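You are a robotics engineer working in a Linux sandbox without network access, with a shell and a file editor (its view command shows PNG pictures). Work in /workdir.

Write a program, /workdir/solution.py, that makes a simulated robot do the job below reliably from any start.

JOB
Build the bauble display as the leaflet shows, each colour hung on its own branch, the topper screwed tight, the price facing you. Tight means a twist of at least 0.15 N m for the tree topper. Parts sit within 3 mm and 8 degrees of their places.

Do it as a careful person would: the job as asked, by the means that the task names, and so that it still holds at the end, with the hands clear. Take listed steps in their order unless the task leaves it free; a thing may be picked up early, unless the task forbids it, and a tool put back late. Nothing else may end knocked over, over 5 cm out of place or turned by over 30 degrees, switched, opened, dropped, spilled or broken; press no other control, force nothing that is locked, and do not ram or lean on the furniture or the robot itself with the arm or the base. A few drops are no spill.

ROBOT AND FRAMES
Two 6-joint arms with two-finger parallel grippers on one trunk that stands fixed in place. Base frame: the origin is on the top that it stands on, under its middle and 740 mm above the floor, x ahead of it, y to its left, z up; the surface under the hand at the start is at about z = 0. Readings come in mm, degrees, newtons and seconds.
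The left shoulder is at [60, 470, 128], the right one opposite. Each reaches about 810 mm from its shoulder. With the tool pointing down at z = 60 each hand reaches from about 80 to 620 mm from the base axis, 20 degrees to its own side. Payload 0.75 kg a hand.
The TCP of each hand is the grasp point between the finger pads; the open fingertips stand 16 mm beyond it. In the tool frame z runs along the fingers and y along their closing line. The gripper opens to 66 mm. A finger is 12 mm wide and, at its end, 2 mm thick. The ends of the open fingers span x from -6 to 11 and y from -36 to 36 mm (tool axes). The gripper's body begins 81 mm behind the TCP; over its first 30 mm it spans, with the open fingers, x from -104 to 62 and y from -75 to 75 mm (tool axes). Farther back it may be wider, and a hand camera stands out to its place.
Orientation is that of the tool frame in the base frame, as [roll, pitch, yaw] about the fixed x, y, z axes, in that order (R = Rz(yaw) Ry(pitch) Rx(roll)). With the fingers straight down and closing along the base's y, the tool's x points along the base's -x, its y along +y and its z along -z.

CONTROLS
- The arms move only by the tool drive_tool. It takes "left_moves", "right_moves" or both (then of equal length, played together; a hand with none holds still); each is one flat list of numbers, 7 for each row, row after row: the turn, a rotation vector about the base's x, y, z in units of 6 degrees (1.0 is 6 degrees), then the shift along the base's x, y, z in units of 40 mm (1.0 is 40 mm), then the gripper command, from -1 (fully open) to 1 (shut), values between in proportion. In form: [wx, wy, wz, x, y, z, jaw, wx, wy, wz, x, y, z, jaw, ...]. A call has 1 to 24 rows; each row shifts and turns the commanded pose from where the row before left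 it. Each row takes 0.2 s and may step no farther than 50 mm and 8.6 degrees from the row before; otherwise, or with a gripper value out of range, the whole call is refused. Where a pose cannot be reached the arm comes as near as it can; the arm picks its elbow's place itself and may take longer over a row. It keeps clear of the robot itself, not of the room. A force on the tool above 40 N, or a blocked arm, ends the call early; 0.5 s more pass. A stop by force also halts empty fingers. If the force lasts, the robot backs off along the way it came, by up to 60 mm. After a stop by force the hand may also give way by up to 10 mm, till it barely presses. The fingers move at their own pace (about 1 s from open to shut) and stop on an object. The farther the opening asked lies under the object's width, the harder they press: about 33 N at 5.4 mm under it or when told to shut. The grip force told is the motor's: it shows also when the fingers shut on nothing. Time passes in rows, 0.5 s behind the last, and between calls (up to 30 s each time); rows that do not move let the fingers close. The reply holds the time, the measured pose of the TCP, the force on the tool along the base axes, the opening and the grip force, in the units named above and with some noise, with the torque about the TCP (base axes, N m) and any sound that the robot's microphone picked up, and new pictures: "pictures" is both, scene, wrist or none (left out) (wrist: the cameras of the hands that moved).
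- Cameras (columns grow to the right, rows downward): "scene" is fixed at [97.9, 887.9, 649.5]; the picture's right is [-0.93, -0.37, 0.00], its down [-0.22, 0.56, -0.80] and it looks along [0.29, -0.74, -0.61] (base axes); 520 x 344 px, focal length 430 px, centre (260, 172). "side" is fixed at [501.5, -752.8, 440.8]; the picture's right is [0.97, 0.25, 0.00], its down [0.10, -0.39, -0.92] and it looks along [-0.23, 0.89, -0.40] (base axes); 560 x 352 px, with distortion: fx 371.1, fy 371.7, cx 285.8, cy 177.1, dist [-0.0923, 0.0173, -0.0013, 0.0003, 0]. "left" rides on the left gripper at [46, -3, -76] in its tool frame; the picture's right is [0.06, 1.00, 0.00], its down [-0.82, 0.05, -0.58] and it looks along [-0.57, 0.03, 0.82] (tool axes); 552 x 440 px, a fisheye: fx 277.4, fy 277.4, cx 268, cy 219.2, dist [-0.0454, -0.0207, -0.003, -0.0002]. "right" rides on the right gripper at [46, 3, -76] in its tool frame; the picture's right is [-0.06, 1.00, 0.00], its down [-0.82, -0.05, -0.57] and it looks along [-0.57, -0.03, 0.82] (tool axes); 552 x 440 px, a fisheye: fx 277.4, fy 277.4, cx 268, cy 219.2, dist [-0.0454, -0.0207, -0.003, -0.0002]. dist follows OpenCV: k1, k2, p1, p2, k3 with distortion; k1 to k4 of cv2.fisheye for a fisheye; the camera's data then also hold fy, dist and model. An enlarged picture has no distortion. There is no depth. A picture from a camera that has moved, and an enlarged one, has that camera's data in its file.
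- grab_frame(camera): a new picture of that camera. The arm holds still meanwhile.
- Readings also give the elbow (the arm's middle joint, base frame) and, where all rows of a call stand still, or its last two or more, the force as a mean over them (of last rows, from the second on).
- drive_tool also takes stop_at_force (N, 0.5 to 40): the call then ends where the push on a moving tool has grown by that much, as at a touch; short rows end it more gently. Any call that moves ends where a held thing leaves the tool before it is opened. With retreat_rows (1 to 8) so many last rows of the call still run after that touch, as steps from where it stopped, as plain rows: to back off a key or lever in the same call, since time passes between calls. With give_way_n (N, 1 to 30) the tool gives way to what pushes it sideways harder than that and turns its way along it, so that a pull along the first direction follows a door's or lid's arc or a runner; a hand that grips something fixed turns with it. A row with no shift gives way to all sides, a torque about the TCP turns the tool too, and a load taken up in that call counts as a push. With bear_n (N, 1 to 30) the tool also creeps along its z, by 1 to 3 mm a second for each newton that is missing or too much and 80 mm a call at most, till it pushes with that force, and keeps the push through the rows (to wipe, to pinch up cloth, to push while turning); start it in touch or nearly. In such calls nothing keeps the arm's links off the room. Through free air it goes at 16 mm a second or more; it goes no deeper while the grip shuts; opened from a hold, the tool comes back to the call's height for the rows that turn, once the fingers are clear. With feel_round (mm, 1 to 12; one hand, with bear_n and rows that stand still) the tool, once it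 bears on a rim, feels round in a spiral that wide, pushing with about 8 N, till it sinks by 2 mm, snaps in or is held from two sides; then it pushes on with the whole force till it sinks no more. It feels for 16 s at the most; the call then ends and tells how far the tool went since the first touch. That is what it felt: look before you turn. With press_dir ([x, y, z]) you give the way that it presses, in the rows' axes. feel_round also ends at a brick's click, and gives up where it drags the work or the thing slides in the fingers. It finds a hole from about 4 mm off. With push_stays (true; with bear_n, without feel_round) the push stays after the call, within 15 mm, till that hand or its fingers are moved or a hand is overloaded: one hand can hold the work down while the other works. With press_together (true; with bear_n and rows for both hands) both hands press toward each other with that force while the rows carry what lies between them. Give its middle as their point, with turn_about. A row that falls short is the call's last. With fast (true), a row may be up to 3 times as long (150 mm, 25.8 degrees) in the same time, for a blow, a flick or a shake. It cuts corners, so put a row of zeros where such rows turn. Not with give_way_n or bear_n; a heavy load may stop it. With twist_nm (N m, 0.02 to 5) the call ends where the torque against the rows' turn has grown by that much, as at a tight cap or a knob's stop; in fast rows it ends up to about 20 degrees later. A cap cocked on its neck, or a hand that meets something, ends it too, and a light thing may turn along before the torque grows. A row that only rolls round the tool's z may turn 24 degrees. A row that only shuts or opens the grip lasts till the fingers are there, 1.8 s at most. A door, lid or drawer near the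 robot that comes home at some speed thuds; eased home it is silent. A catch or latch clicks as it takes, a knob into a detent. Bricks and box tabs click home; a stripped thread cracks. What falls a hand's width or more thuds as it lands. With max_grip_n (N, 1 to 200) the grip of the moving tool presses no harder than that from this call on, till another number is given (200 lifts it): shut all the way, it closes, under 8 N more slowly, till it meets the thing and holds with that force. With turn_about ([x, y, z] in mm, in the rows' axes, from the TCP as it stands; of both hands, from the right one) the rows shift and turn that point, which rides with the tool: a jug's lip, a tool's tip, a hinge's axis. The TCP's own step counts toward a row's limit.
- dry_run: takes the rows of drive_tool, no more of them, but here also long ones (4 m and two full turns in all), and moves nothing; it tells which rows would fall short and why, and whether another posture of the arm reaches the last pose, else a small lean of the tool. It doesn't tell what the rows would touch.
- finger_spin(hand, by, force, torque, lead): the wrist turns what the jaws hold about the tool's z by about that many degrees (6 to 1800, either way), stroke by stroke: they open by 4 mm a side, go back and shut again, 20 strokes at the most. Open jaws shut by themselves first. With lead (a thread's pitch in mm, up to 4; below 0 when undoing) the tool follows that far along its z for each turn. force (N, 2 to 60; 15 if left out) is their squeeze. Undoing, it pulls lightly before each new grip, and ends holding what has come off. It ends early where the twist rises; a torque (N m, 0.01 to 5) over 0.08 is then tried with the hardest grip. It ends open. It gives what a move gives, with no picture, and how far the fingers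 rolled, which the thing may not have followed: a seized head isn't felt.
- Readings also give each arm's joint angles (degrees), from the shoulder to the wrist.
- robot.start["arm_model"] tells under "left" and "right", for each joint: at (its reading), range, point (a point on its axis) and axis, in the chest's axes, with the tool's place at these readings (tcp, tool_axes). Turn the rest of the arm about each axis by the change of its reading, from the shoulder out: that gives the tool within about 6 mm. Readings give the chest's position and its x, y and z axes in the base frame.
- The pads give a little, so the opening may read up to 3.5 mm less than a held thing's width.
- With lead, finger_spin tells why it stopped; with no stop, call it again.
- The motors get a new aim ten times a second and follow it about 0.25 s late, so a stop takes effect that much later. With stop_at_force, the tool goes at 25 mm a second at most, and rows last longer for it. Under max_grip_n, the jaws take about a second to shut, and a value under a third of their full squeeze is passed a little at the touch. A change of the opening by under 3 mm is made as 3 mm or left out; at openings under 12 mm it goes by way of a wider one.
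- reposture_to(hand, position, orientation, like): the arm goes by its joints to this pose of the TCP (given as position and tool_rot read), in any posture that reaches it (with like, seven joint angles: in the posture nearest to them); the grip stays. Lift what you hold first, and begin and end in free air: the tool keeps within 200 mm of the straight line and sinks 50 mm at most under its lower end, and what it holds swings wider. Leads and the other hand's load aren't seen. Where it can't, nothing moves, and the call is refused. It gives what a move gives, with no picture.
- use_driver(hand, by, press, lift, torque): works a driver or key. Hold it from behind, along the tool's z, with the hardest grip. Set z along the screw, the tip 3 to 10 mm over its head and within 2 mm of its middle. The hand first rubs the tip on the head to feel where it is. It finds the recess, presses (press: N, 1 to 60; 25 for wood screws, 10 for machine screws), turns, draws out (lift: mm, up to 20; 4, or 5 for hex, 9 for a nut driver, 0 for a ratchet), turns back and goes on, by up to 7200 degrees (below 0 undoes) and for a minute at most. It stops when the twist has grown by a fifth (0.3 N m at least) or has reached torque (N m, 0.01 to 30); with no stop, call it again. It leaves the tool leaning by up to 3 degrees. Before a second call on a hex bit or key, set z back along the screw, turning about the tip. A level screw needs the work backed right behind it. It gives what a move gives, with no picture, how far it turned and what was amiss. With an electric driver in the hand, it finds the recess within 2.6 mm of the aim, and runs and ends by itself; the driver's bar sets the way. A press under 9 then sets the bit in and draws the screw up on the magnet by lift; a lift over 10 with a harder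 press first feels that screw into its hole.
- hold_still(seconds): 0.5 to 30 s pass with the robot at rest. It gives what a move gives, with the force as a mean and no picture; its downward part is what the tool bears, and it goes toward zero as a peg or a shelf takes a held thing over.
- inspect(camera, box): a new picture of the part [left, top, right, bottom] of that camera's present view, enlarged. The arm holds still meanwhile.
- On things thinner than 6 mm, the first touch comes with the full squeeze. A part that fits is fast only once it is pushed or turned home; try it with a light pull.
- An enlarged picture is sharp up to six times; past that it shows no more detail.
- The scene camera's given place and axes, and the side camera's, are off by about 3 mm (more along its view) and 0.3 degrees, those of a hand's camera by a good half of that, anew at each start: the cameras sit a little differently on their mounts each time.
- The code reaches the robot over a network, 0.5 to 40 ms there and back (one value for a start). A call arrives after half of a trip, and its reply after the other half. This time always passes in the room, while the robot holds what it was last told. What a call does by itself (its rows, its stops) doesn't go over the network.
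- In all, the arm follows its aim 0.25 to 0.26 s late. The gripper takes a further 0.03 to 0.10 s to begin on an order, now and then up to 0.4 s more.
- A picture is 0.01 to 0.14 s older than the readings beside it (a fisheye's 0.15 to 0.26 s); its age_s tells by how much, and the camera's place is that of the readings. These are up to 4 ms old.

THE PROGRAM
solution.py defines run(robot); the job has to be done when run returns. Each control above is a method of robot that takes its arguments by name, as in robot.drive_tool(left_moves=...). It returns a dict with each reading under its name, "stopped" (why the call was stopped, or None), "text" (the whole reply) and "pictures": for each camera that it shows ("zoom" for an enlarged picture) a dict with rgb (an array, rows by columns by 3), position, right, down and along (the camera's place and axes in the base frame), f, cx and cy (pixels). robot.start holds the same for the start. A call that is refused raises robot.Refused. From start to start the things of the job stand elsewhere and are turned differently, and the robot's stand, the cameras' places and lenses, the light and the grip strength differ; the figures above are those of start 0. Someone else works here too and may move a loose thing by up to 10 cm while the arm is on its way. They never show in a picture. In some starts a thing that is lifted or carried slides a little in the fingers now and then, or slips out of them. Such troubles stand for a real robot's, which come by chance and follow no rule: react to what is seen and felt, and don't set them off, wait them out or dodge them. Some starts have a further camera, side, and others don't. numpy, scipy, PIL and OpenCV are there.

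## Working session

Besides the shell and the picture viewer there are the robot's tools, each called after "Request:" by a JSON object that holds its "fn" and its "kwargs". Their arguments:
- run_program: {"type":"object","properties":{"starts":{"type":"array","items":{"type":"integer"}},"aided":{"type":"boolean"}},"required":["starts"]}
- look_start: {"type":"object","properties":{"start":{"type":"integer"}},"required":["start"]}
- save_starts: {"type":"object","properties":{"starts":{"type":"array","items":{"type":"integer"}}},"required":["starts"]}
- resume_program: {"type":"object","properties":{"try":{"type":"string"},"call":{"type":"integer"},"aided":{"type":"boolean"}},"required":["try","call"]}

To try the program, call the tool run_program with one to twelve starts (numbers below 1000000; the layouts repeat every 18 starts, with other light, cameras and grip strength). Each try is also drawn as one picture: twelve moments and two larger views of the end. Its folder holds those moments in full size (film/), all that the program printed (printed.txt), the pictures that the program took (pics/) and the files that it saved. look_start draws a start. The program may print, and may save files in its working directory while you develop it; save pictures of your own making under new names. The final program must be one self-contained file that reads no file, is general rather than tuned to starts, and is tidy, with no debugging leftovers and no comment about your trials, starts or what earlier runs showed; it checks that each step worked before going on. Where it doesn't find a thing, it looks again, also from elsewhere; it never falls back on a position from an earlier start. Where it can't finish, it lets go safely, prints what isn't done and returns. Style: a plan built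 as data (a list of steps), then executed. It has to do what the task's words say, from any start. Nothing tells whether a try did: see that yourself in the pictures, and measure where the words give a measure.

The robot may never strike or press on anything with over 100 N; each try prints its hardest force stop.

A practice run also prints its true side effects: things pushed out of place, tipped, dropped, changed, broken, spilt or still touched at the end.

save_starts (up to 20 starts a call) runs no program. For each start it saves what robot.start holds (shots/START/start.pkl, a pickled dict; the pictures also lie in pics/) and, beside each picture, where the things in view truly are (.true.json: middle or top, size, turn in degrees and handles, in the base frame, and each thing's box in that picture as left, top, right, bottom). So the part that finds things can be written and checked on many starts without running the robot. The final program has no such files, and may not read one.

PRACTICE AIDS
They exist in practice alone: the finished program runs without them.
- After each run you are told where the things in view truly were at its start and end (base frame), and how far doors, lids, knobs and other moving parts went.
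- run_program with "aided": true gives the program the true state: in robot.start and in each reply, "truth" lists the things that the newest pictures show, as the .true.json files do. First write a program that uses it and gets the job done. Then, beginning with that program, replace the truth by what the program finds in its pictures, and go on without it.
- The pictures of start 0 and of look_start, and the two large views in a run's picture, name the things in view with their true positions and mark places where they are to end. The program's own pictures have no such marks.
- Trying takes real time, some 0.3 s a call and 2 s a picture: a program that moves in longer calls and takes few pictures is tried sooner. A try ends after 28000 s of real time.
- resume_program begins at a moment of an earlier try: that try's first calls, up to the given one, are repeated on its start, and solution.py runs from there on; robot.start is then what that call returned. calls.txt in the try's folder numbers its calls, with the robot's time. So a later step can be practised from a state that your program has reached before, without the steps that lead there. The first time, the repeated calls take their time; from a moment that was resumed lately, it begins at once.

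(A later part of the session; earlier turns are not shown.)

```bash
cd /workdir && cat src/c_vision.py
```

```text
# ---------------------------------------------------------------- pictures

def ramp(x, zero, one):
    return np.clip((x - zero) / (one - zero), 0, 1)


# How much a pixel looks like each material, from its redness u, blueness v and lightness l,
# all as logarithms and measured against the table top.
MATERIALS = {
    "brass": lambda u, v, l: ramp(v, -0.27, -0.5) * ramp(u, -0.05, 0.08) * ramp(u, 0.9, 0.7),
    "green": lambda u, v, l: ramp(u, -0.05, -0.25) * ramp(v, 0.1, -0.03),
    "brown": lambda u, v, l: ramp(u, 0.04, 0.11) * ramp(u, 0.55, 0.4) * ramp(u + v, -0.08, -0.02) * ramp(v, 0.08, 0.0) * ramp(l, -0.1, -0.4),
    "wood": lambda u, v, l: ramp(u, 0.03, 0.09) * ramp(u, 0.45, 0.3) * ramp(v, -0.06, -0.15) * ramp(v, -0.55, -0.4) * ramp(l, -0.7, -0.3),
    "marble": lambda u, v, l: ramp(l + 3 * v, -0.2, 0.5) * ramp(np.abs(u), 0.1, 0.05),
    "red": lambda u, v, l: ramp(u, 0.45, 0.75) * ramp(v - 0.2 * u, 0.08, -0.04),
    "pink": lambda u, v, l: ramp(u, 0.2, 0.4) * ramp(v - 0.2 * u, -0.04, 0.08),
    "blue": lambda u, v, l: ramp(u, -0.05, -0.25) * ramp(v, 0.05, 0.2),
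    "gold": lambda u, v, l: ramp(u, -0.05, 0.0) * ramp(u, 0.14, 0.09) * ramp(v, -0.03, -0.07) * ramp(v, -0.4, -0.3) * ramp(l, -1.2, -0.8),
    "plywood": lambda u, v, l: ramp(u, 0.04, 0.12) * ramp(u, 0.6, 0.45) * ramp(v, -0.03, -0.12) * ramp(v, -0.55, -0.4),
    "reddish": lambda u, v, l: ramp(u, 0.3, 0.55),
    "dark": lambda u, v, l: ramp(l, 0.2, -2.0),
}


def table_tint(rgb):
    """The colour of the table and the wall, which fill most of a wide picture."""
    c = rgb[::3, ::3].reshape(-1, 3) + 1.0
    u, v = np.log(c[:, 0] / c[:, 1]), np.log(c[:, 2] / c[:, 1])
    plain = (c[:, 1] > 60) & (np.abs(u) < 0.3) & (v > -0.45) & (v < 0.1)
    return np.exp([np.median(u[plain]), 0, np.median(v[plain])])


def sample(image, uv):
    xy = np.ascontiguousarray(uv, np.float32).reshape(-1, uv.shape[-2], 2)
    out = [cv2.remap(image, xy[k:k + 30000], None, cv2.INTER_LINEAR, borderMode=cv2.BORDER_REPLICATE) for k in range(0, len(xy), 30000)]
    return np.concatenate(out).reshape(uv.shape[:-1] + image.shape[2:])


def camera_pose(data):
    axes = np.array([data["right"], data["down"], data["along"]], float).T
    return pose(data["position"], Rotation.from_matrix(axes).as_matrix())


class Picture:
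    """A picture with its lens, its camera's pose, and what of the robot covers part of it."""

    def __init__(self, data, tint, camera=None, cover=()):
        self.camera, self.cover = camera_pose(data) if camera is None else camera, list(cover)
        self.f, self.centre = data["f"], np.array([data["cx"], data["cy"]]) - 0.5
        self.dist = data["dist"] if data.get("model") == "fisheye" else None
        self.colour = cv2.GaussianBlur(data["rgb"].astype(np.float32), (0, 0), 0.7) / tint.astype(np.float32)
        self.size = np.array(self.colour.shape[1::-1])
        logs = np.log(self.colour + 6)
        u, v, green = logs[..., 0] - logs[..., 1], logs[..., 2] - logs[..., 1], logs[..., 1]
        plain = (np.abs(u) < 0.04) & (np.abs(v) < 0.04) & (green > np.log(70))
        level = np.median(green[plain]) if plain.mean() > 0.05 else np.log(140)
        self.features, self.maps = (u, v, green - level), {}
        self.unclaimed = np.ones(green.shape, np.float32)

    def material(self, name):
        if name not in self.maps:
            self.maps[name] = MATERIALS[name](*self.features).astype(np.float32)
        return self.maps[name]

    def bent(self, angle):
        return angle * (1 + sum(k * angle ** (2 * i + 2) for i, k in enumerate(self.dist)))

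    def project(self, points):
        """Pixels of points given in the camera's frame."""
        if self.dist is None:
            return self.centre + self.f * points[:, :2] / np.maximum(points[:, 2:], 1e-3)
        r = np.linalg.norm(points[:, :2], axis=1, keepdims=True) + 1e-9
        return self.centre + self.f * points[:, :2] / r * self.bent(np.minimum(np.arctan2(r, points[:, 2:]), 1.3))

    def rays(self, uv):
        xy = (np.atleast_2d(uv) - self.centre) / self.f
        if self.dist is not None:
            r, angles = np.linalg.norm(xy, axis=1, keepdims=True) + 1e-9, np.linspace(0, 1.3, 200)
            xy = xy / r * np.tan(np.interp(r, self.bent(angles), angles))
        return unit(np.c_[xy, np.ones(len(xy))])

    def shows(self, points, border=4):
        uv = self.project(points)
        return (unit(points)[:, 2] > 0.5) & np.all((uv > border) & (uv < self.size - 1 - border), axis=1)

    def share_in_view(self, points):
        """The share of some points of the room that lie in the picture, clear of the robot."""
        points = carry(inverse(self.camera), points)
        clear = self.shows(points)
        for shapes, place, margin in self.cover:
            for shape in shapes:
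                clear &= ~shape.hides(inverse(place)[:3, 3], carry(inverse(place), points), margin)
        return clear.mean()

    def claim(self, shapes, place):
        """Marks the pixels of a thing that has been found, so that they don't count for another."""
        seen = inverse(self.camera) @ place
        for shape in shapes:
            points = carry(seen, shape.outline(inverse(seen)[:3, 3], 4.0)[0])
            if len(points) > 2 and points[:, 2].min() > 20:
                hull = cv2.convexHull(np.round(self.project(points)).astype(np.int32))
                cv2.fillConvexPoly(self.unclaimed, hull, 0)
                cv2.polylines(self.unclaimed, [hull], True, 0, 7)


# ---------------------------------------------------------------- fitting shapes to pictures

class Outline:
    """Points on the edges of a body that a picture should show."""

    def __init__(self, picture, shapes, place, others, gap=4.0):
        eye = inverse(place)[:3, 3]
        parts, names = [], []
        for shape in shapes:
            if shape.material is None:
                continue
            spacing = max(0.15, gap * np.linalg.norm(shape.a.reshape(-1, 3).mean(0) - eye) / picture.f)
            points, tangents, out, rim = shape.outline(eye, spacing)
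            keep = picture.shows(carry(place, points))
            for other in shapes:
                if other is not shape and keep.any():
                    beyond = (rim[keep, None] & (other.material == shape.material)) * (points[keep] - eye)
                    keep[keep] = ~other.hides(eye, points[keep] + beyond, -0.05)
            parts.append(np.c_[points, tangents, out, rim][keep])
            names += [shape.material] * int(keep.sum())
        table, keep = np.vstack(parts), np.ones(len(names), bool)
        for other_shapes, other_place, margin in others:
            back = inverse(other_place)
            points = carry(back @ place, table[:, :3])
            for other in other_shapes:
                keep[keep] = ~other.hides(back[:3, 3], points[keep], margin)
        table, self.names = table[keep], np.array(names)[keep]
        self.picture, self.points, self.rim = picture, table[:, :3], table[:, 9] > 0
        self.uv = self.pixels(place)
        self.tolerance = np.clip(0.3 * picture.f / np.linalg.norm(self.points - eye, axis=1), 1, 2)
        along = unit(self.pixels(place, 0.05 * table[:, 3:6]) - self.uv)
        self.normals = along[:, ::-1] * [1, -1]
        self.normals *= np.where(((self.pixels(place, 0.05 * table[:, 6:9]) - self.uv) * self.normals).sum(1) < 0, -1, 1)[:, None]

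    def pixels(self, place, offset=0.0):
        return self.picture.project(carry(place, self.points + offset))

    def edges(self, reach):
        """For each point the offset of the likeliest edge along its normal, and a weight."""
        steps = np.arange(-reach - 3, reach + 3.1, 0.5)
        uv = self.uv[:, None] + steps[:, None] * self.normals[:, None]
        side = self.normals[:, None, ::-1] * [1.2, -1.2]
        colour = sum(sample(self.picture.colour, uv + k * side) for k in (-1, 0, 1)) / 3
        slope = np.linalg.norm(colour[:, 2:] - colour[:, :-2], axis=2)[:, 4:-4]
        level = colour[:, 5:-5].mean(2)
        peak = (slope[:, 1:-1] >= slope[:, :-2]) & (slope[:, 1:-1] > slope[:, 2:])
        trust = ramp(slope / (level + 25), 0.015, 0.09)[:, 1:-1] * peak
        for name in set(self.names):
            rows = self.names == name
            m = sample(self.picture.material(name), uv[rows])
            inner, outer = m[:, 2:-10], m[:, 10:-2]
            if name in ("dark", "marble"):
                trust[rows] *= ramp(inner - outer, 0.0, 0.1)
            elif name in ("gold", "plywood"):
                trust[rows] *= 0.3 + 0.7 * inner
            else:
                trust[rows] *= np.where(self.rim[rows, None], 0.15 * inner + 0.85 * ramp(inner - outer, 0, 0.4), np.minimum(inner, outer))
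        offsets = steps[6:-6]
        score = trust * np.exp(-0.8 * (offsets / reach) ** 2) * (slope[:, 1:-1] / (slope.max(1, keepdims=True) + 1e-6)) ** 0.3
        rows, best = np.arange(len(score)), score.argmax(1)
        a, b, c = slope[rows, best], slope[rows, best + 1], slope[rows, best + 2]
        return offsets[best] + 0.25 * np.clip((c - a) / (2 * b - a - c + 1e-6), -1, 1), trust[rows, best]

    def slide(self, reach, turns=(0,)):
        """The shift and turn in the picture that best lays the outline on its materials."""
        blur = max(1.5, reach / 16)
        grid = np.array(list(product(np.arange(-reach, reach + 1, blur), repeat=2)))
        chosen = np.flatnonzero(self.rim)[::max(1, int(self.rim.sum()) // 150)]
        middle, best = self.uv.mean(0), (-np.inf, self.uv)
        slopes = {}
        for name in set(self.names[chosen]):
            smooth = cv2.GaussianBlur(self.picture.material(name), (0, 0), blur)
            slopes[name] = np.dstack(np.gradient(smooth)[::-1])
        for angle in turns:
            R = rot_z(angle)[:2, :2]
            uv, score = middle + (self.uv - middle) @ R.T, np.zeros(len(grid))
            for name, slope in slopes.items():
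                rows = chosen[self.names[chosen] == name]
                score -= (sample(slope, uv[rows] + grid[:, None]) * (self.normals[rows] @ R.T)).sum((1, 2))
            score *= 1 - 0.15 * (grid ** 2).sum(1) / reach ** 2
            if score.max() > best[0]:
                best = (score.max(), uv + grid[score.argmax()])
        return best[1]


class Fit:
    """Finds the numbers x for which layout(x) explains some pictures.

    layout(x) lists, for each picture, (picture, targets, cover): targets are (shapes, place) pairs to
    be matched, cover are (shapes, place, margin) that may hide them; a place is in the camera's frame.
    """

    def __init__(self, layout, spread, slide=0, turns=(0,), reaches=(10, 6, 4, 2.5, 2)):
        spread = np.asarray(spread, float)
        self.layout, self.prior = layout, np.linalg.inv(spread) if spread.ndim == 2 else np.diag(spread ** -2.0)
        self.x, self.information = np.zeros(len(spread)), self.prior
        self.support, self.counts = [], []
        if slide:
            outlines, slopes = self.linear()
            for outline, J in zip(outlines, slopes):
                if outline.rim.sum() > 10:
                    moved = (outline.slide(slide, turns) - outline.uv).ravel()
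                    A, w = J.reshape(-1, len(self.x)), 3.0 / len(J)
                    self.information = self.information + w * A.T @ A
                    self.x = self.x + np.linalg.solve(self.information, w * A.T @ (moved - A @ self.x))
        for reach in reaches:
            self.refine(reach)

    def places(self, x):
        return [place for _, targets, _ in self.layout(x) for _, place in targets]

    def linear(self):
        outlines = [Outline(picture, shapes, place, [(s, p, 0.3) for k, (s, p) in enumerate(targets) if k != i] + list(cover))
                    for picture, targets, cover in self.layout(self.x) for i, (shapes, place) in enumerate(targets)]
        varied = [self.places(self.x + 0.01 * e) for e in np.eye(len(self.x))]
        return outlines, [np.stack([o.pixels(v[k]) - o.uv for v in varied], axis=2) / 0.01 for k, o in enumerate(outlines)]

    def refine(self, reach):
        self.outlines, slopes = self.linear()
        self.counts = [len(o.uv) for o in self.outlines]
        self.support = [0.0] * len(self.counts)
        if not sum(self.counts):
            return
        A = np.vstack([np.einsum("nk,nkx->nx", o.normals, J) for o, J in zip(self.outlines, slopes)])
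        offsets, trust = np.hstack([o.edges(reach) for o in self.outlines if len(o.uv)])
        step = np.zeros(len(self.x))
        for scale in np.geomspace(reach, max(0.5, reach / 5), 6):
            w = trust / (1 + ((offsets - A @ step) / scale) ** 2) ** 2 / max(1.5, reach / 2) ** 2
            self.information = self.prior + (A.T * w) @ A
            step = np.linalg.solve(self.information, (A.T * w) @ offsets - self.prior @ self.x)
        self.x = self.x + step
        self.found = (np.abs(offsets - A @ step) < np.hstack([o.tolerance for o in self.outlines])) & (trust > 0.25)
        self.support = [part.mean() if len(part) else 0.0 for part in np.split(self.found, np.cumsum(self.counts)[:-1])]

    def doubt(self):
        return np.sqrt(np.diag(np.linalg.inv(self.information)))


def fit_body(pictures, shapes, place, spread, cover=(), **options):
    """The pose near a guess at which some shapes lie on their edges in some pictures."""
    eyes = [inverse(picture.camera) for picture in pictures]
    hidden = [picture.cover + [(other, eye @ at, 0.5) for other, at in cover] for picture, eye in zip(pictures, eyes)]
    fit = Fit(lambda x: [(picture, [(shapes, eye @ nudged(place, x))], others) for picture, eye, others in zip(pictures, eyes, hidden)],
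              spread, **options)
    return nudged(place, fit.x), fit


def best_fit(pictures, shapes, place, spread, cover, slide, enough, turns=(0,)):
    """Like fit_body, but where too little of the outline is found it tries again from farther off."""
    fits = []
    for options in (dict(), dict(slide=slide / 2, turns=turns), dict(slide=slide, turns=turns)):
        fits.append(fit_body(pictures, shapes, place, spread, cover, reaches=(14, 10, 6, 4, 2.5, 2), **options))
        if min(fits[-1][1].support) > enough:
            break
    return max(fits, key=lambda found: np.dot(found[1].support, found[1].counts))


def likeness(picture, probes, places):
    """For each of some poses, how well a part's probes show their materials."""
    seen, score = inverse(picture.camera) @ places, 1.0
    for material, share, points in probes:
        points = (points @ seen[:, :3, :3].transpose(0, 2, 1) + seen[:, None, :3, 3]).reshape(-1, 3)
        values = sample(picture.material(material) * picture.unclaimed, picture.project(points).reshape(len(places), -1, 2))
        score = score * (values * picture.shows(points).reshape(values.shape)).mean(1) / share
    return score


def sightings(picture, kind, rests, spots, most):
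    """The likeliest poses of a part that rests in one of some ways at one of some spots."""
    material, _, points = kind.probes[0]
    places = np.tile(rests[0], (len(spots), 1, 1))
    places[:, :2, 3] += spots
    core = carry(inverse(rests[0]), ring(5, 0, 5) + [0, 0, carry(rests[0], points)[:, 2].mean()])
    spots = spots[likeness(picture, [(material, 1, core)], places) > 0.1]
    if not len(spots):
        return []
    places = np.tile(np.array(rests), (len(spots), 1, 1, 1))
    places[:, :, :2, 3] += spots[:, None]
    places = places.reshape(-1, 4, 4)
    score = np.hstack([likeness(picture, kind.probes, part) for part in np.array_split(places, 1 + len(places) // 20000)])
    found = []
    while score.max() > 0.35 and len(found) < most:
        near = np.linalg.norm(places[:, :2, 3] - places[score.argmax(), :2, 3], axis=1) < 20
        best = np.flatnonzero(near & (score > 0.93 * score.max()))
        found.append(places[best[np.linalg.norm(places[best, :2, 3] - places[best, :2, 3].mean(0), axis=1).argmin()]])
        score[near] = 0
    return found
```

```bash
cd /workdir && cat src/d_models.py src/e_arm.py
```

```text
# ---------------------------------------------------------------- the hand's shape

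WIDEST = 66.0
PAD = np.array([3.4, 0.0, 16.0])
PALM = Body([block((-35, -75, -100), (22, 75, -79)), block((20, -9, -93), (63, 9, -71)),
             block((-105, -28, -150), (-55, 28, -108)), block((-60, -32, -200), (28, 32, -100))], 12)


def finger(sign, width, sections, material=None):
    """A finger from its cross sections: (z, least x, most x, inner y, outer y)."""
    return Solid([(x, sign * (width / 2 + y), z) for z, x0, x1, y0, y1 in sections for x in (x0, x1) for y in (y0, y1)],
                 material, creases=False)


@lru_cache(None)
def fingers(width):
    sections = [(16, -2, 8.5, 0, 2), (-52, -29, 31, 2.5, 25), (-80, -20, 20, 3.5, 25)]
    return Body([finger(sign, width, sections) for sign in (1, -1)], 8)


def fingertips(width):
    return [finger(sign, width, [(16, -1.4, 7.6, 0, 1.6), (0, -7.6, 11, 1.2, 7.2)], "dark") for sign in (1, -1)]


# ---------------------------------------------------------------- the kit

BASE_TOP, POST_TOP, STUD_TOP = 30.0, 269.0, 283.0
ROD, BEAD = 3.3, 6.0
SLOT = np.array([0.0, -48.0, BASE_TOP])
POST = Body([Solid(np.vstack([rectangle(4, 4, BASE_TOP), rectangle(4, 4, 265), rectangle(2.9, 2.9, POST_TOP)]), "brass", creases=False),
             lathe([(2.9, POST_TOP), (2.9, STUD_TOP - 1.5), (2.0, STUD_TOP)], "brass", 16)])
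SLAB = Body([Solid(np.vstack([rectangle(65, 65, 0, 4), rectangle(65, 65, BASE_TOP - 0.1, 4)])),
             Face(rectangle(65, 65, BASE_TOP, 4), (0, 0, 1), "marble"),
             Face(rectangle(15.3, 2.2, BASE_TOP, centre=SLOT[:2]), (0, 0, 1))], 8)


def spun(step, rest=pose(), whole=360):
    return [upright(0, 0, 0, yaw) @ rest for yaw in np.arange(0, whole, step)]


class Grip:
    """The tool's pose on a part that has a point between the pads, some way behind their ends; span is the part's width there."""

    def __init__(self, span, point, azimuth, tilt, depth, roll=0.0, frame=pose()):
        self.tool = frame @ pose(point, pointing(azimuth, tilt) @ rot_z(roll)) @ pose((0, 0, depth) - PAD)
        self.span, self.opening = span, span + (18 if span > 10 else 13)


class Sleeve:
    """Every kind of part tells:

    body: its shapes.
    probes: (material, share, points), where that share of the points shows the material from any side.
    standing, lying: its poses at the origin as it is laid out, and as it may be after a fall.
    crisp: the share of its outline that a picture may be expected to show.
    grips, loose_grips: ways to hold it, for fitting it and for merely standing it elsewhere.
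    """
    crisp = 0.85

    def __init__(self, height):
        self.half = half = height / 2
        self.body = Body([lathe([(11, -half), (11, half)], "brown"),
                          Face(ring(6.3, half, 16), (0, 0, 1)), Face(ring(6.3, -half, 16), (0, 0, -1))])
        self.probes = [("brown", 0.9, np.vstack([ring(7, z, 4) for z in np.linspace(3 - half, half - 8, 5)]))]
        self.standing, self.lying = [pose((0, 0, half))], spun(15, pose((0, 0, 11), rot_y(90)), 180)
        self.symmetries = spun(10)
        self.grips = [Grip(22, (0, 0, half - 11), azimuth, 49, 9) for azimuth in range(0, 360, 10)]
        self.loose_grips = [Grip(22, (0, 0, half - 11), azimuth, tilt, 9, roll)
                            for azimuth in range(0, 360, 15) for tilt, roll in ((0, 0), (25, 0), (60, 0), (35, 180), (45, 180))]


class Branch:
    crisp, half = 0.75, 7.0

    def __init__(self, hangers):
        self.hangers = hangers
        beads = np.array([(side * (x + d), 0, 0) for side in (1, -1) for x in hangers for d in (-13, 13)], float)
        self.end = beads[:, 0].max()
        shapes = [block((-12, -12, -7), (12, 12, 7), "green")] + [Rod((12 * s, 0, 0), (self.end * s, 0, 0), ROD, "green") for s in (1, -1)]
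        shapes += [ball(bead, BEAD, "wood") for bead in beads] + [Face(rectangle(4.15, 4.15, z), (0, 0, z / 7)) for z in (7, -7)]
        self.body = Body(shapes)
        rod = [(side * x, 0, 0) for side in (1, -1) for x in (20, *hangers)]
        self.probes = [("green", 0.9, np.vstack([rectangle(8, 8, 3), rod])), ("wood", 0.9, beads)]
        self.standing, self.lying = spun(2, pose((0, 0, 7)), 180), []
        self.symmetries = spun(180)
        self.grips = [Grip(24, (-5, 0, 3.5), 0, 47, 6, frame=end) for end in self.symmetries]
        self.loose_grips = [Grip(24, (0, 0, 3.5), 0, tilt, 6, frame=end) for end in self.symmetries for tilt in (0, 15, 30, 45)]
        self.loose_grips += [Grip(2 * ROD, (x, 0, 0), 0, tilt, 2.5, frame=end @ pose(R=rot_x(aside)))
                             for end in self.symmetries for x in (-24, 24) for aside in (20, -20) for tilt in (0, 20)]


class Topper:
    crisp, half = 0.6, 0.0
    body = Body([lathe([(12, 0), (12, 10), (8, 12.5)], "brass"),
                 lathe([(8, 12.5), (14, 18), (16.7, 26), (15, 33.5), (5, 47.3)], "brass", 20),
                 lathe([(5, 47.3), (7.3, 52.5), (3.9, 58)], "brass", 16), lathe([(3.9, 58), (0.9, 82)], "brass", 12)])
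    probes = [("brass", 0.85, np.vstack([ring(8, 4, 4), ring(12, 26, 6), [(0, 0, 40), (0, 0, 52), (0, 0, 62)]]))]
    standing, lying, symmetries = [pose()], spun(15, pose((-26, 0, 12), rot_y(80))), spun(10)
    grips = [Grip(33, (0, 0, 27), azimuth, 32, 10) for azimuth in range(0, 360, 10)]
    loose_grips = [Grip(33, (0, 0, 27), azimuth, tilt, 10, roll)
                   for azimuth in range(0, 360, 15) for tilt, roll in ((0, 0), (45, 0), (60, 0), (32, 180), (45, 180))]


ARC = np.array([0.0, 0.0, 51.0])
HOOK = np.array([(x, 0, z) for x, z in [(0, 26), (0, 32.5), (-7.5, 40.5), (-7.5, 51), (-5.3, 56.3), (0, 58.5), (5.3, 56.3), (7.5, 51), (7.5, 50)]])


class Bauble:
    """Its hook opens toward +x."""
    crisp = 0.45
    standing, symmetries = [upright(0, 0, 27, 90)], [pose()]
    lying = [T for roll in (90, -90) for T in spun(20, pose((0, 0, 20), rot_y(109) @ rot_z(roll)))]
    grips = [Grip(1.6, ARC, 180, tilt, -2.5) for tilt in (41, 38, 44, 48)]
    loose_grips = []

    def __init__(self, colour):
        shapes = [ball((0, 0, 1), 19.4, "reddish" if colour in ("red", "pink") else colour), lathe([(7.2, 18.5), (6, 26.2)], "brass", 12)]
        self.body = Body(shapes + [Rod(a, b, 0.8, "brass") for a, b in zip(HOOK, HOOK[1:])])
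        self.probes = [(colour, 0.7 if colour == "red" else 0.5, np.vstack([ring(14, 0, 12), ring(8, -8, 4)])),
                       ("brass", 0.5, np.vstack([ring(4, 25, 6), ring(5, 21, 6)]))]


TAB = 8.0


class Tag:
    """Its price is on the side of -y, and its cut edges are dark."""
    crisp = 0.6
    plate = rectangle(29, 16, 0, 4, (0, TAB + 16))[:, [0, 2, 1]]
    body = Body([Solid(np.vstack([plate - (0, 2, 0), plate + (0, 2, 0)])), block((-15, -2, 0), (15, 2, TAB)),
                 Face(plate - (0, 2, 0), (0, -1, 0), "plywood"), Face(plate + (0, 2, 0), (0, 1, 0), "plywood"),
                 Face([(x * s, y * s, z) for s in (1, -1) for x, y, z in ((25, -2, 40), (28.8, -2, 37.4), (28.8, 2, 37.4), (25, 2, 40))], (0, 0, 1))])
    probes = [("reddish", 0.3, np.array(list(product(range(-16, 17, 4), [-2.0], (19, 24, 29))))),
              ("plywood", 0.9, np.array([(x, -2, z) for x in (-25, 25) for z in (14, 24, 34)] + [(x, -2, 37.5) for x in (-15, 0, 15)]))]
    standing, symmetries = spun(10, pose((0, 0, 4.5))), [pose()]
    lying = [T for face in (90, -90) for T in spun(10, pose((0, 0, 2), rot_x(face)) @ pose((0, 0, -24)))]
    grips = [Grip(4, (-8, 0, 21), 0, tilt, 8, roll, end) for end, tilt, roll in product(spun(180), (28, 34, 22, 40), (0, 180))]
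    loose_grips = []


KIT = [("longest branch", Branch((65, 122)), 1), ("long branch", Branch((98,)), 1),
       ("short branch", Branch((74,)), 1), ("shortest branch", Branch((50,)), 1),
       ("long sleeve", Sleeve(75), 1), ("short sleeve", Sleeve(36), 3), ("topper", Topper(), 1),
       ("pink bauble", Bauble("pink"), 2), ("red bauble", Bauble("red"), 4), ("blue bauble", Bauble("blue"), 2),
       ("gold bauble", Bauble("gold"), 2), ("price tag", Tag(), 1)]


class Thing:
    """A part: place is its pose in the room, in_hand in the tool, and seat on the base, where known."""

    def __init__(self, name, kind):
        self.name, self.kind, self.body = name, kind, kind.body
        self.place = self.in_hand = self.seat = None


SPOTS = np.array(list(product(np.arange(90, 520, 2.5), np.arange(-290, 560, 2.5))))


def recognise(pictures, things, spots=SPOTS, fallen=False):
    """Gives a place to each thing without one that some pictures show well enough."""
    def take(thing):
        for picture in pictures:
            picture.claim(thing.body.shapes, thing.place)

    for thing in things:
        if thing.place is not None:
            take(thing)
    for _, kind, _ in KIT:
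        missing = [thing for thing in things if thing.kind is kind and thing.place is None and thing.in_hand is None]
        candidates = []
        for picture, rests in product(pictures if missing else [], [kind.standing] + [kind.lying] * (fallen and len(kind.lying) > 0)):
            for guess in sightings(picture, kind, rests, spots, len(missing) + 3):
                if isinstance(kind, Tag) and carry(inverse(guess), picture.camera[:3, 3])[1] > 0:
                    guess = guess @ upright(0, -4, 0, 180)
                place, fit = fit_body([picture], kind.body.shapes, guess, [5, 5, 1.5, 0.3, 0.3, 12], reaches=(6, 4, 2.5, 2))
                candidates.append((fit.support[0] / kind.crisp * picture.share_in_view(kind.body.cloud_at(place)[:, :3]), picture, place))
        for thing in missing:
            scores = [edges * min(1, likeness(picture, kind.probes, place[None])[0]) ** 2 for edges, picture, place in candidates]
            for score, (_, _, place) in sorted(zip(scores, candidates), key=lambda pair: -pair[0]):
                cloud = kind.body.cloud_at(place)
                if score > 0.6 and all(other.body.gap(other.place, cloud) > -3 for other in things if other.place is not None):
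                    thing.place, thing.score = place, score
                    take(thing)
                    break


# ---------------------------------------------------------------- the room

class Trouble(Exception):
    """Something did not go as it should."""


class Room:
    """What an arm has to keep clear of: a floor, large bodies with flat faces, and a cloud."""

    def __init__(self, floor, slabs, clouds):
        self.floor, self.slabs = floor, slabs
        self.cloud = np.vstack(clouds + [body.cloud_at(place) for body, place in slabs])

    def gap(self, body, place):
        own = body.cloud_at(place)
        return min((own[:, 2] - own[:, 3]).min() - self.floor, body.gap(place, self.cloud),
                   *(slab.gap(at, own) for slab, at in self.slabs))


PEDESTAL = Rod((0, 0, 0), (0, 0, 120), 72).cloud(20)


def limbs(side, q):
    points = chain(side, q)[1]
    return [Rod(points[1], points[2], 50), Rod(points[2], points[3], 38)]


def slack(side, q, room, width, load=None):
    """Room to spare round an arm in a posture; load is a body with its pose in the hand."""
    if not within_limits(q):
        return -np.inf
    tool = forward(side, q)
    links = limbs(side, q)
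    own = np.vstack([PEDESTAL + [*SHOULDER[side][:2], 0, 0], links[0].cloud(20)])
    gaps = [room.gap(fingers(round(width)), tool), room.gap(PALM, tool) - 5, PALM.gap(tool, own)]
    gaps += [(link.distance(room.cloud[:, :3]) - room.cloud[:, 3]).min() - 15 for link in links]
    if load:
        gaps += [room.gap(load[0], tool @ load[1]), load[0].gap(tool @ load[1], own)]
    return min(gaps)


def sweep(side, a, b):
    """About how far the hand's farthest point goes between two postures."""
    d = difference(forward(side, b), forward(side, a))
    return max(np.linalg.norm(d[:3]) + 2.6 * np.linalg.norm(d[3:]), 3 * np.abs(b - a).max())


def find_way(side, start, goal, room_at, margin=20.0):
    """Postures that lead from start to goal with room to spare, by growing a tree from each end."""
    ends = [(end, room_at(end) - 1.5) for end in (start, goal)]

    def free(a, b):
        steps = np.linspace(a, b, 2 + int(sweep(side, a, b) / 14))[1:]
        return all(room_at(q) >= min(margin, *(spare + 0.12 * sweep(side, end, q) for end, spare in ends))
                   for q in steps[np.argsort(np.arange(len(steps)) * 0.618 % 1)])

    def branch(tree, q):
        for way in sorted(tree, key=lambda way: np.abs(way[-1] - q) @ [6, 6, 6, 3, 3, 2])[:2]:
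            if free(way[-1], q):
                return way + [q]

    if free(start, goal):
        return [goal]
    dice, trees = np.random.default_rng(0), ([[start]], [[goal]])
    for k in range(1500):
        near, size = start + (goal - start) * dice.choice([0, 1, dice.random()]), 0.3 + dice.random() * min(3, k / 25)
        q = joints_for(side, nudged(forward(side, near), size * dice.normal([-20, 0, 50, 0, 0, 0], [40, 40, 40, 8, 8, 8])), near)
        if q is None or room_at(q) < margin / 2:
            continue
        ways = [branch(tree, q) for tree in trees]
        if all(ways):
            way = ways[0] + ways[1][-2::-1]
            for i in range(len(way) - 2, 0, -1):
                if free(way[i - 1], way[i + 1]):
                    del way[i]
            return way[1:]
        for tree, way in zip(trees, ways):
            if way:
                tree.append(way)
    raise Trouble("no free way for the %s hand" % side)


# ---------------------------------------------------------------- an arm with its camera

class Arm:
    """Poses here are true ones: the joints' readings are corrected by calibrated offsets."""

    def __init__(self, cell, side):
        self.cell, self.side = cell, side
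        self.offsets, self.opening, self.held, self.grip = np.zeros(6), WIDEST, None, None
        self.read = read_joints(side, cell.reply)
        self.trail = Trail(side)
        self.aim = self.trail.aim(self.read)
        start = cell.reply["pictures"][side]
        self.tint = table_tint(start["rgb"])
        self.lens = Picture(start, self.tint)
        self.mount = self.told_mount = inverse(forward(side, self.read)) @ self.lens.camera

    @property
    def q(self):
        return self.read + self.offsets

    @property
    def tool(self):
        return forward(self.side, self.q)

    @property
    def width(self):
        return self.cell.reply[self.side + "_grip_width"]

    @property
    def load(self):
        return self.held and (self.held.body, self.held.in_hand)

    def cloud(self):
        return np.vstack([PALM.cloud_at(self.tool), fingers(round(self.width)).cloud_at(self.tool)] +
                         [limb.cloud(20) for limb in limbs(self.side, self.q)])

    def posture(self, tool, near=None):
        q = joints_for(self.side, tool, near)
        return q if within_limits(q) else None

    def drive(self, aims, rest=0, **options):
        """Plays commanded poses as rows. Tells whether they ran to their end."""
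        jaw = 1 - 2 * float(np.clip(self.opening, 0, WIDEST)) / WIDEST
        aims = list(aims) + [aims[-1] if aims else self.aim] * rest
        for first in range(0, len(aims), 24):
            part = [self.aim] + aims[first:first + 24]
            steps = [difference(b, a) for a, b in zip(part, part[1:])]
            rows = [float(x) for d in steps for x in (*d[3:] / 6, *d[:3] / 40, jaw)]
            reply = self.cell.call("drive_tool", **{self.side + "_moves": rows}, **options)
            self.aim = part[-1]
            if any("out of reach" in key for key in reply):
                self.aim = self.trail.aim(self.read)
                self.trail.age(1.0)
                return False
            if reply["stopped"]:
                self.aim = forward(self.side, self.read)
                self.trail.age(1.0)
                return False
        return True

    def follow(self, postures, stride=30.0, rest=0, free=True, **options):
        """Goes through postures, commanding ahead of each joint by its friction and its sag.

        In free air, the miss at the end tells where the command really lies.
        """
        aims, start, here, step = [], self.q, self.q, np.zeros(6)
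        for q in postures:
            step = q - here
            self.trail.push = np.where(np.abs(step) > 0.04, np.sign(step), self.trail.push)
            for between in np.linspace(here, q, 1 + int(np.ceil(sweep(self.side, here, q) / stride + 1e-6)))[1:]:
                aim, last = self.trail.aim(between - self.offsets), (aims or [self.aim])[-1]
                d = difference(aim, last)
                count = int(max(np.linalg.norm(d[:3]) / 48, np.linalg.norm(d[3:]) / 8.4)) + 1
                aims += [nudged(last, d * (k + 1) / count) for k in range(count)]
            here = q
        arrived = self.drive(aims, rest, **options)
        moved = np.abs(self.q - start)
        self.trail.age(4e-4 * (1 + moved.max()), 2.5e-5 * moved.max())
        if arrived and free:
            self.trail.learn(self.read, self.aim, (moved > 0.12) & (np.abs(step) > 0.04))
        return arrived

    def straight(self, start, end, near):
        """Postures along a straight line of the tool, or None where it leaves the arm's reach."""
        d, postures = difference(end, start), []
        for t in np.linspace(0, 1, 2 + int(np.linalg.norm(d * [1, 1, 1, 2, 2, 2]) / 20))[1:]:
            near = self.posture(nudged(start, d * t), near)
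            if near is None:
                return None
            postures.append(near)
        return postures

    def move(self, tool, stride=12.0, **options):
        postures = self.straight(self.tool, tool, self.q)
        if postures is None:
            raise Trouble("a place is out of the %s hand's reach" % self.side)
        return self.follow(postures, stride, **options)

    def settle(self, tool, point=PAD):
        """Creeps up to a pose in free air, so that no joint has to turn back. Tells the miss at a point of the hand."""
        way = difference(self.tool, tool)
        left = np.linalg.norm(way[:3])
        for short in [d for d in (7, 3) if left > d + 3] + [0]:
            self.move(nudged(tool, way * short / left), 6)
        return carry(tool, point) - carry(self.tool, point)

    def travel(self, tool, room):
        """Goes to a pose by a way that keeps clear of everything."""
        goal = self.posture(tool)
        if goal is None:
            raise Trouble("a place is out of the %s hand's reach" % self.side)
        width = max(self.width, self.opening)
        way = find_way(self.side, self.q, goal, lambda q: slack(self.side, q, room, width, self.load))
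        for q in way:
            ease = q + (self.q - q) * min(1, 15 / (sweep(self.side, self.q, q) + 1e-6))
            if not self.follow([ease, (ease + q) / 2, q], 40):
                raise Trouble("the %s hand was stopped on its way" % self.side)

    def open_to(self, width):
        self.opening = width
        self.drive([], 1)

    def close(self, force=200):
        self.opening = 0.0
        self.drive([], 1, max_grip_n=force)
        self.drive([], 2)

    def pinches(self):
        """Whether the opening suits the grip; the pads give a little."""
        return -5.5 < self.width - self.grip.span < 2.5

    def view(self, point, distance, azimuth, tilt, above=0.1):
        """The tool's pose from which its camera has a point ahead, a little clear of the fingers."""
        R = pointing(azimuth, tilt)
        camera = pose(R=R) @ self.mount
        return pose(point - camera[:3, 3] - distance * unit(camera[:3, 2] - above * camera[:3, 1]), R)

    def zoom(self, points, margin=15):
        """An enlarged picture that takes in some points of the room, once the arm has come to rest."""
        self.cell.call("hold_still", seconds=0.7)
        uv = self.lens.project(carry(inverse(self.tool @ self.mount), points))
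        low = np.clip(uv.min(0) - margin, 0, self.lens.size - 60)
        high = np.clip(uv.max(0) + margin, low + 60, self.lens.size)
        data = self.cell.call("inspect", camera=self.side, box=[int(x) for x in (*low, *high)])["pictures"]["zoom"]
        self.read = joints_for(self.side, camera_pose(data) @ inverse(self.told_mount), self.read)
        return Picture(data, self.tint, self.tool @ self.mount, [(fingers(round(self.width + 1)).shapes, inverse(self.mount), 1.0)])

    def calibrate_mount(self):
        """Finds where the camera sits from where it sees the open fingertips."""
        tips = fingertips(self.width)
        picture = self.zoom(carry(self.tool, np.vstack([tip.corners for tip in tips])))
        fit = Fit(lambda x: [(picture, [(tips, inverse(shifted(self.told_mount, x)))], [])], [2.5] * 3, slide=30)
        if fit.support[0] > 0.2:
            self.mount = shifted(self.told_mount, fit.x)
```

```bash
cd /workdir && cat src/f_cell.py src/g_hands.py
```

```text
# ---------------------------------------------------------------- the robot at its table

TRUNK = Body([Rod((0, 0, 0), (0, 0, 900), 50)])
LEAFLET = Body([Solid([(x + 0.53 * z, y, z) for x in (518, 700) for y in (-140, 400) for z in (0, 280)])], 40)
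TALLEST = 95.0
UNSURVEYED = Body([block((200, -800, 0), (800, -340, 88))], 40)
PARKED = {"left": pose((230, 400, 260), pointing(-20, 10)), "right": pose((230, -280, 250), pointing(20, 10))}
SURVEY = {"left": [((360, 410), 0), ((340, 400), -55), ((230, 220), -50), ((400, 280), -30), ((290, 60), -55), ((450, 50), -60)],
          "right": [((350, -170), 30), ((360, -120), 75), ((330, 30), 65)]}


class Cell:
    def __init__(self, robot):
        self.robot, self.reply = robot, robot.start
        self.left, self.right = Arm(self, "left"), Arm(self, "right")
        self.things = [Thing(name, kind) for name, kind, count in KIT for _ in range(count)]
        self.base, self.surveyed = None, False

    def call(self, control, **arguments):
        reply = getattr(self.robot, control)(**arguments)
        if "left_position" in reply:
            self.reply = reply
            for arm in (self.left, self.right):
                arm.read = read_joints(arm.side, reply)
        return reply

    def room(self, arm, without=(), floor=0.0):
        """Until everything has been found, the whole table counts as covered with things."""
        other = self.right if arm is self.left else self.left
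        clouds = [TRUNK.cloud] + ([] if other in without else [other.cloud()])
        clouds += [thing.body.cloud_at(thing.place) for thing in self.things
                   if thing.place is not None and thing not in without]
        slabs = [(LEAFLET, pose()), (UNSURVEYED, pose())]
        if self.base is not None:
            slabs += [] if SLAB in without else [(SLAB, self.base)]
            clouds += [] if POST in without else [POST.cloud_at(self.base)]
        return Room(floor if self.surveyed else TALLEST, slabs, clouds)

    def go_and_see(self, arm, point, distances, azimuths, tilts, spare=25, above=0.1):
        """Takes the first of some views of a point that the arm can get to."""
        room = self.room(arm)
        for azimuth, distance, tilt in product(azimuths, distances, tilts):
            tool = arm.view(point, distance, azimuth, tilt, above)
            if slack(arm.side, arm.posture(tool), room, WIDEST, arm.load) > spare:
                arm.travel(tool, room)
                return True
        return False

    def rise(self):
        """Lifts both hands straight up, above the post if they can."""
        for arm in (self.left, self.right):
            lifts = np.arange(0, STUD_TOP + 45 - arm.tool[2, 3], 10)
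            lift = max([0, *(z for z in lifts if arm.posture(shifted(arm.tool, [0, 0, z + 15])) is not None)])
            arm.move(shifted(arm.tool, [0, 0, lift]), 25)

    def park(self, arm):
        if np.linalg.norm(difference(arm.tool, PARKED[arm.side])) > 15:
            arm.travel(PARKED[arm.side], self.room(arm))

    def move_base(self, place):
        """Stands the base, with all that has been fitted to it, at a new place."""
        self.base = upright(*place[:2, 3], 0, heading(place[:, 0]))
        for thing in self.things:
            if thing.seat is not None:
                thing.place = self.base @ thing.seat

    def fit_base(self, picture, place, spread, **options):
        return fit_body([picture], SLAB.shapes + POST.shapes, place, spread, self.cover(picture, place), **options)

    def base_in(self, picture):
        """The base's pose from a wide picture: the post is a tall brass line on a white block."""
        feet = np.array(list(product(np.arange(200, 560, 3.0), np.arange(-200, 400, 3.0), [0])))

        def seen(material, points):
            uv = picture.project(carry(inverse(picture.camera), (feet[:, None] + points).reshape(-1, 3)))
            return sample(cv2.GaussianBlur(picture.material(material), (0, 0), 1.0), uv.reshape(len(feet), -1, 2)).mean(1)

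        score = seen("brass", np.linspace((0, 0, 35), (0, 0, 280), 30)) * (0.2 + seen("marble", ring(50, BASE_TOP, 12)))
        foot = feet[score.argmax()]
        fits = [self.fit_base(picture, upright(*foot, yaw), [8, 8, 3, 0.3, 0.3, 10], slide=10) for yaw in range(-135, -45, 15)]
        place, fit = max(fits, key=lambda found: found[1].support[0])
        return upright(*place[:2, 3], 0, wrap(heading(place[:, 0]) + 90, 90) - 90) if fit.support[0] > 0.4 else None

    def find_base(self):
        for camera in [name for name in ("scene", "side", "left", "right") if name in self.robot.start["pictures"]]:
            data = self.call("grab_frame", camera=camera)["pictures"][camera]
            self.base = self.base_in(Picture(data, table_tint(data["rgb"])))
            if self.base is not None:
                return
        raise Trouble("the base is nowhere to be seen")

    def calibrate(self, arm, turns):
        """Finds an arm's joint offsets, and with the left arm the base's place, from views of the base."""
        arm.calibrate_mount()
        mount, base, views = arm.mount, self.base, []
        outline = carry(base, np.vstack([rectangle(65, 65, 0), rectangle(65, 65, BASE_TOP), [(0, 0, STUD_TOP)]]))
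        spread = np.r_[[3.0] * 6, [0.7] * 3, [0.2] * 3, [8, 8, 5] if arm is self.left else [1, 1, 0.1]]

        def misses(x):
            at = nudged(base, np.r_[x[12:14], 0, 0, 0, x[14]])
            return np.hstack([weights @ difference(camera @ inverse(forward(arm.side, read + x[:6]) @ nudged(mount, x[6:12])) @ at, seen)
                              for read, camera, seen, weights in views] + [x / spread])

        facing = heading(base[:3, 3] - SHOULDER[arm.side])
        for turned, tilt in turns:
            azimuths = facing + turned * np.array([1, 0.8, 0.6, 0.4])
            if not self.go_and_see(arm, carry(self.base, (0, 0, 130)), (310, 350, 280, 400), azimuths, (tilt, tilt / 2), 25 if views else 33):
                continue
            picture = arm.zoom(outline, 20 if len(views) > 1 else 45)
            seen, fit = self.fit_base(picture, self.base, [20] * 3 + [4] * 3, slide=70, turns=range(-6, 7, 3), reaches=(14, 10, 6, 4, 2.5, 2))
            if fit.support[0] < 0.55:
                continue
            doubt = np.linalg.inv(fit.information) + np.diag([0.5] * 3 + [0.08] * 3) ** 2
            views.append((arm.read, picture.camera, seen, np.linalg.cholesky(np.linalg.inv(doubt)).T))
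            x = least_squares(misses, np.zeros(15), loss="soft_l1", f_scale=2.5).x
            arm.offsets, arm.mount = x[:6], nudged(mount, x[6:12])
            if arm is self.left:
                self.base = nudged(base, np.r_[x[12:14], 0, 0, 0, x[14]])
        if len(views) < 3:
            raise Trouble("the %s camera does not see the base well" % arm.side)

    def cover(self, picture, place, but=None):
        """What may stand between a camera and a place."""
        sight = Rod(picture.camera[:3, 3], place[:3, 3], 70)
        bodies = [(thing.body, thing.place) for thing in self.things if thing.place is not None and thing is not but]
        bodies += [(arm.held.body, arm.tool @ arm.held.in_hand) for arm in (self.left, self.right) if arm.held not in (None, but)]
        bodies += [(POST, self.base), (SLAB, self.base)] if but else []
        return [(body.shapes, at) for body, at in bodies if sight.distance(body.cloud_at(at)[:, :3]).min() < 0]

    def overview(self, arm, spot, azimuth):
        """A wide picture of the table round a spot, as a list that is empty where the arm can't get there."""
        point = np.array([*spot, 20.0])
        if not self.go_and_see(arm, point, (340, 300, 380), azimuth + np.array([0, -15, 15, -30, 30]), (0, 12), 20, 0.28):
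            return []
        return [arm.zoom(point + np.vstack([ring(150, 0, 8), ring(60, 80, 8)]), 2)]

    def survey(self, arm, turned=0):
        return [picture for spot, azimuth in SURVEY[arm.side] for picture in self.overview(arm, spot, azimuth + turned)]

    def find_all(self, pictures, fallen=False):
        """Finds every loose thing whose place isn't known, with more views as long as one is missing."""
        more = product((25, -25, 0), (self.left, self.right))
        while True:
            recognise(pictures, self.things, fallen=fallen)
            missing = [thing.name for thing in self.things if thing.place is None and thing.in_hand is None]
            if not missing:
                return
            turned, arm = next(more, (None, None))
            if arm is None:
                raise Trouble("not found: " + ", ".join(missing))
            pictures = self.survey(arm, turned)
            self.park(arm)

    def prepare(self):
        """Calibrates both arms on the base and finds all the parts."""
        self.rise()
        self.find_base()
        self.park(self.right)
        self.calibrate(self.left, [(0, 20), (-45, 5), (-40, 30), (45, 30), (50, 5)])
        pictures = self.survey(self.left)
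        self.park(self.left)
        self.calibrate(self.right, [(0, 20), (-35, 25), (35, 5), (30, 35), (-15, 35)])
        pictures += self.survey(self.right)
        self.park(self.right)
        self.find_all(pictures)
        self.surveyed = True

    def find_again(self, thing, arm):
        """Looks for a thing that isn't where it was: first near there, then everywhere."""
        spot, thing.place, thing.in_hand, thing.seat = (arm.tool if thing.place is None else thing.place)[:2, 3], None, None, None
        for turned in (0, 40, -40):
            recognise(self.overview(arm, spot, heading(spot - SHOULDER[arm.side][:2]) + turned), self.things, fallen=True)
            if thing.place is not None:
                return
        self.park(arm)
        self.find_all([], fallen=True)

    def match(self, picture, thing, place, spread, doubt, turns=(0,)):
        """The pose of a thing that lies within some millimetres of a guess, or None."""
        scale = picture.f / np.linalg.norm(place[:3, 3] - picture.camera[:3, 3])
        found, fit = fit_body([picture], thing.body.shapes, place, spread, self.cover(picture, place, thing),
                              slide=doubt * scale * (doubt > 2), turns=turns, reaches=(14, 10, 6, 4, 2.5, 2))
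        note("match", thing.name, picture, fit, found, place)
        return found if fit.counts[0] > 40 and fit.support[0] > 0.55 * thing.kind.crisp else None

    def close_up(self, arm, thing, place, also=()):
        near = thing.body.cloud[:, :3]
        points = carry(place, near[np.linalg.norm(near, axis=1) < 85])
        return arm.zoom(np.vstack([points, points.mean(0) + ring(35, 0, 4), *also]), 25)

    def see(self, arm, thing, doubt=10.0):
        """Renews the place of a thing from where the arm stands. Tells whether it is there."""
        found = self.match(self.close_up(arm, thing, thing.place), thing, thing.place, [doubt / 2, doubt / 2, 2, 0.8, 0.8, doubt], doubt)
        if found is not None:
            thing.place = found
        return found is not None

    def see_askew(self, arm, thing):
        """Like see, for a thing that may lean."""
        found = self.match(self.close_up(arm, thing, thing.place), thing, thing.place, [3, 3, 3, 6, 6, 3], 8, range(-16, 17, 4))
        if found is not None:
            thing.place = found
        return found is not None

    def see_in_hand(self, arm, picture=None):
        """Renews the pose of the held thing, which can slide and swivel between the pads. Tells whether it is there."""
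        thing, tool, pad = arm.held, arm.tool, pose(PAD)
        slip = difference(inverse(pad) @ thing.in_hand @ arm.grip.tool @ pad, pose()) * [1, 0, 1, 0, 1, 0]
        place = tool @ nudged(pad, slip) @ inverse(arm.grip.tool @ pad)
        picture = picture or self.close_up(arm, thing, place)
        lever = np.cross(tool[:3, :3].T, place[:3, 3] - carry(tool, PAD)).T
        B = np.block([[tool[:3, :3], np.radians(lever)], [np.zeros((3, 3)), tool[:3, :3]]]) * [3, 0.4, 3, 0.7, 4, 0.7]
        for doubt in (0, 12):
            found = self.match(picture, thing, place, B @ B.T, doubt)
            if found is not None:
                thing.in_hand = inverse(tool) @ found
                return True
        return False


# ---------------------------------------------------------------- taking and putting down

def spare(arm, tools, room, width, load=None):
    """The least room round an arm in some poses of its tool."""
    least = np.inf
    for tool in tools:
        least = min(least, slack(arm.side, arm.posture(tool), room, width, load))
        if least < -20:
            break
    return least


def strain(arm, tool):
    """Grows as a pose gets awkward: a wrist that is twisted, folded or nearly straight, an elbow that is nearly straight."""
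    q = arm.posture(tool)
    if q is None:
        return np.inf
    return abs(q[3]) / 30 + 3 * ramp(abs(q[5]), 90, 165) + 3 * ramp(q[4], 90, 120) + 6 * ramp(abs(q[4]), 25, 5) + 8 * ramp(q[2], 50, 25)


def backed(tool, distance):
    return tool @ pose((0, 0, -distance))


def standoff(thing, tool):
    """The pose from which the fingers go straight in, with their tips just higher than the thing."""
    cloud = thing.body.cloud_at(thing.place)
    rise = (cloud[:, 2] + cloud[:, 3]).max() + 12 - carry(tool, PAD)[2]
    return backed(tool, float(np.clip(rise / max(0.3, -tool[2, 2]), 38, 85)))


def choose_grip(cell, arm, thing, grips, onward=None):
    """The grip with most room to take a thing where it is; onward(grip) tells the room for what follows."""
    room, rated = cell.room(arm, [thing], -12), []
    for grip in grips:
        tool = thing.place @ grip.tool
        lowest = carry(tool, np.vstack([PALM.cloud[:, :3], fingers(round(grip.opening)).cloud[:, :3]]))[:, 2].min()
        gap = spare(arm, [tool, standoff(thing, tool), shifted(tool, [0, 0, 40])], room, grip.opening) if lowest > 0 else 0
        if gap > 1 and onward:
            gap = min(gap, onward(grip))
        if gap > 1:
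            rated.append((min(gap, 12) - strain(arm, tool) / 2 - 0.002 * len(rated), grip))
    return max(rated, key=lambda pair: pair[0])[1] if rated else None


def take(cell, arm, thing, grip, lift):
    """One attempt to take a thing. Tells whether the hand has it; if not, its place is known anew."""
    known, arm.grip, arm.opening = thing.place, grip, grip.opening
    arm.travel(standoff(thing, known @ grip.tool), cell.room(arm))
    if not cell.see(arm, thing):
        cell.find_again(thing, arm)
        return False
    if np.linalg.norm(difference(thing.place, known) * [1, 1, 1, 0, 0, 0.5]) > 12:
        return False
    arm.move(backed(thing.place @ grip.tool, 14), 10)
    if not cell.see(arm, thing, 4):
        arm.move(standoff(thing, known @ grip.tool))
        cell.find_again(thing, arm)
        return False
    tool = thing.place @ grip.tool
    miss = arm.settle(tool)
    arm.close()
    note("take", thing.name, miss, arm.width)
    arm.held, thing.in_hand, thing.place, rest = thing, inverse(arm.tool) @ thing.place, None, thing.place
    if arm.pinches():
        arm.move(shifted(tool, [0, 0, lift]), 10)
        if holding(cell, arm):
            return True
    arm.held, thing.in_hand, thing.place = None, None, rest
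    arm.open_to(grip.opening)
    arm.move(standoff(thing, tool))
    if not cell.see(arm, thing):
        cell.find_again(thing, arm)
    return False


def holding(cell, arm, picture=None):
    return arm.pinches() and cell.see_in_hand(arm, picture)


def pick(cell, arm, thing, grips, onward=None, lift=40):
    """Takes a thing by the best of some grips. Tells False where none of them will do."""
    for _ in range(6):
        grip = choose_grip(cell, arm, thing, grips, onward)
        if grip is None:
            return False
        if take(cell, arm, thing, grip, lift):
            return True
    raise Trouble("the %s hand does not get hold of the %s" % (arm.side, thing.name))


def let_go(cell, arm, place=None, back=45):
    """Opens the hand and draws it back along the fingers."""
    thing = arm.held
    arm.open_to(arm.grip.opening)
    arm.held, thing.place, thing.in_hand = None, arm.tool @ thing.in_hand if place is None else place, None
    arm.move(backed(arm.tool, back), 10)


def handy_place(cell, arm):
    """A pose on the bare table at which an arm can stand what it holds, and the left hand can take it well."""
    thing, kind, left = arm.held, arm.held.kind, cell.left
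    room, later = cell.room(arm, [left], -50), cell.room(left, [cell.right], -50)

    def ease(hand, tool, room):
        return min(20, spare(hand, [tool, backed(tool, 45), shifted(tool, [0, 0, 40])], room, kind.grips[0].opening)) - 2 * strain(hand, tool)

    rated = []
    for x, y, rest in product(range(170, 460, 30), range(-200, 330, 30), spun(20, kind.standing[0])):
        place = shifted(rest, [x, y, 0])
        cost = strain(arm, place @ inverse(thing.in_hand)) + np.hypot(x - 230, y - 60) / 150
        gap = room.gap(thing.body, place) if cost < 8 else 0
        if gap > 10:
            tools = sorted((place @ grip.tool for grip in kind.grips[::1 + len(kind.grips) // 12]), key=lambda tool: strain(left, tool))[:4]
            rated.append((cost + strain(left, tools[0]) - gap / 6, place, tools))
    best = (0, None)
    for _, place, tools in sorted(rated, key=lambda entry: entry[0])[:150]:
        rating = min(ease(arm, place @ inverse(thing.in_hand), room), max(ease(left, tool, later) for tool in tools))
        best = (rating, place) if rating > best[0] + 2 else best
    if best[1] is None:
        raise Trouble("there is no room to put down the " + thing.name)
    return best[1]


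def put_down(cell, arm, place):
    thing = arm.held
    arm.travel(shifted(place, [0, 0, 35]) @ inverse(thing.in_hand), cell.room(arm))
    if not holding(cell, arm):
        raise Slipped(arm)
    arm.move(shifted(place, [0, 0, 6]) @ inverse(thing.in_hand), 10)
    arm.move(shifted(place, [0, 0, -2]) @ inverse(thing.in_hand), 3, free=False)
    let_go(cell, arm, place)


class Slipped(Trouble):
    def __init__(self, arm):
        super().__init__("the %s slipped in the %s hand" % (arm.held.name, arm.side))


def fetch(cell, thing, onward=None, lift=40):
    """Gets a thing into the left hand. Where that can't take it as it lies, a hand first stands it elsewhere."""
    left, right = cell.left, cell.right
    for _ in range(3):
        if pick(cell, left, thing, thing.kind.grips, onward, lift):
            return
        for arm, other in ((right, left), (left, right))[::1 if thing.place[1, 3] < 50 else -1]:
            cell.park(other)
            if pick(cell, arm, thing, thing.kind.loose_grips, lift=lift):
                place = handy_place(cell, arm)
                note("dry", arm.side[0], thing.name, place[:2, 3].round(), round(heading(place[:, 0])))
                put_down(cell, arm, place)
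                cell.park(right)
                break
        else:
            break
    raise Trouble("there is no room to take the " + thing.name)
```

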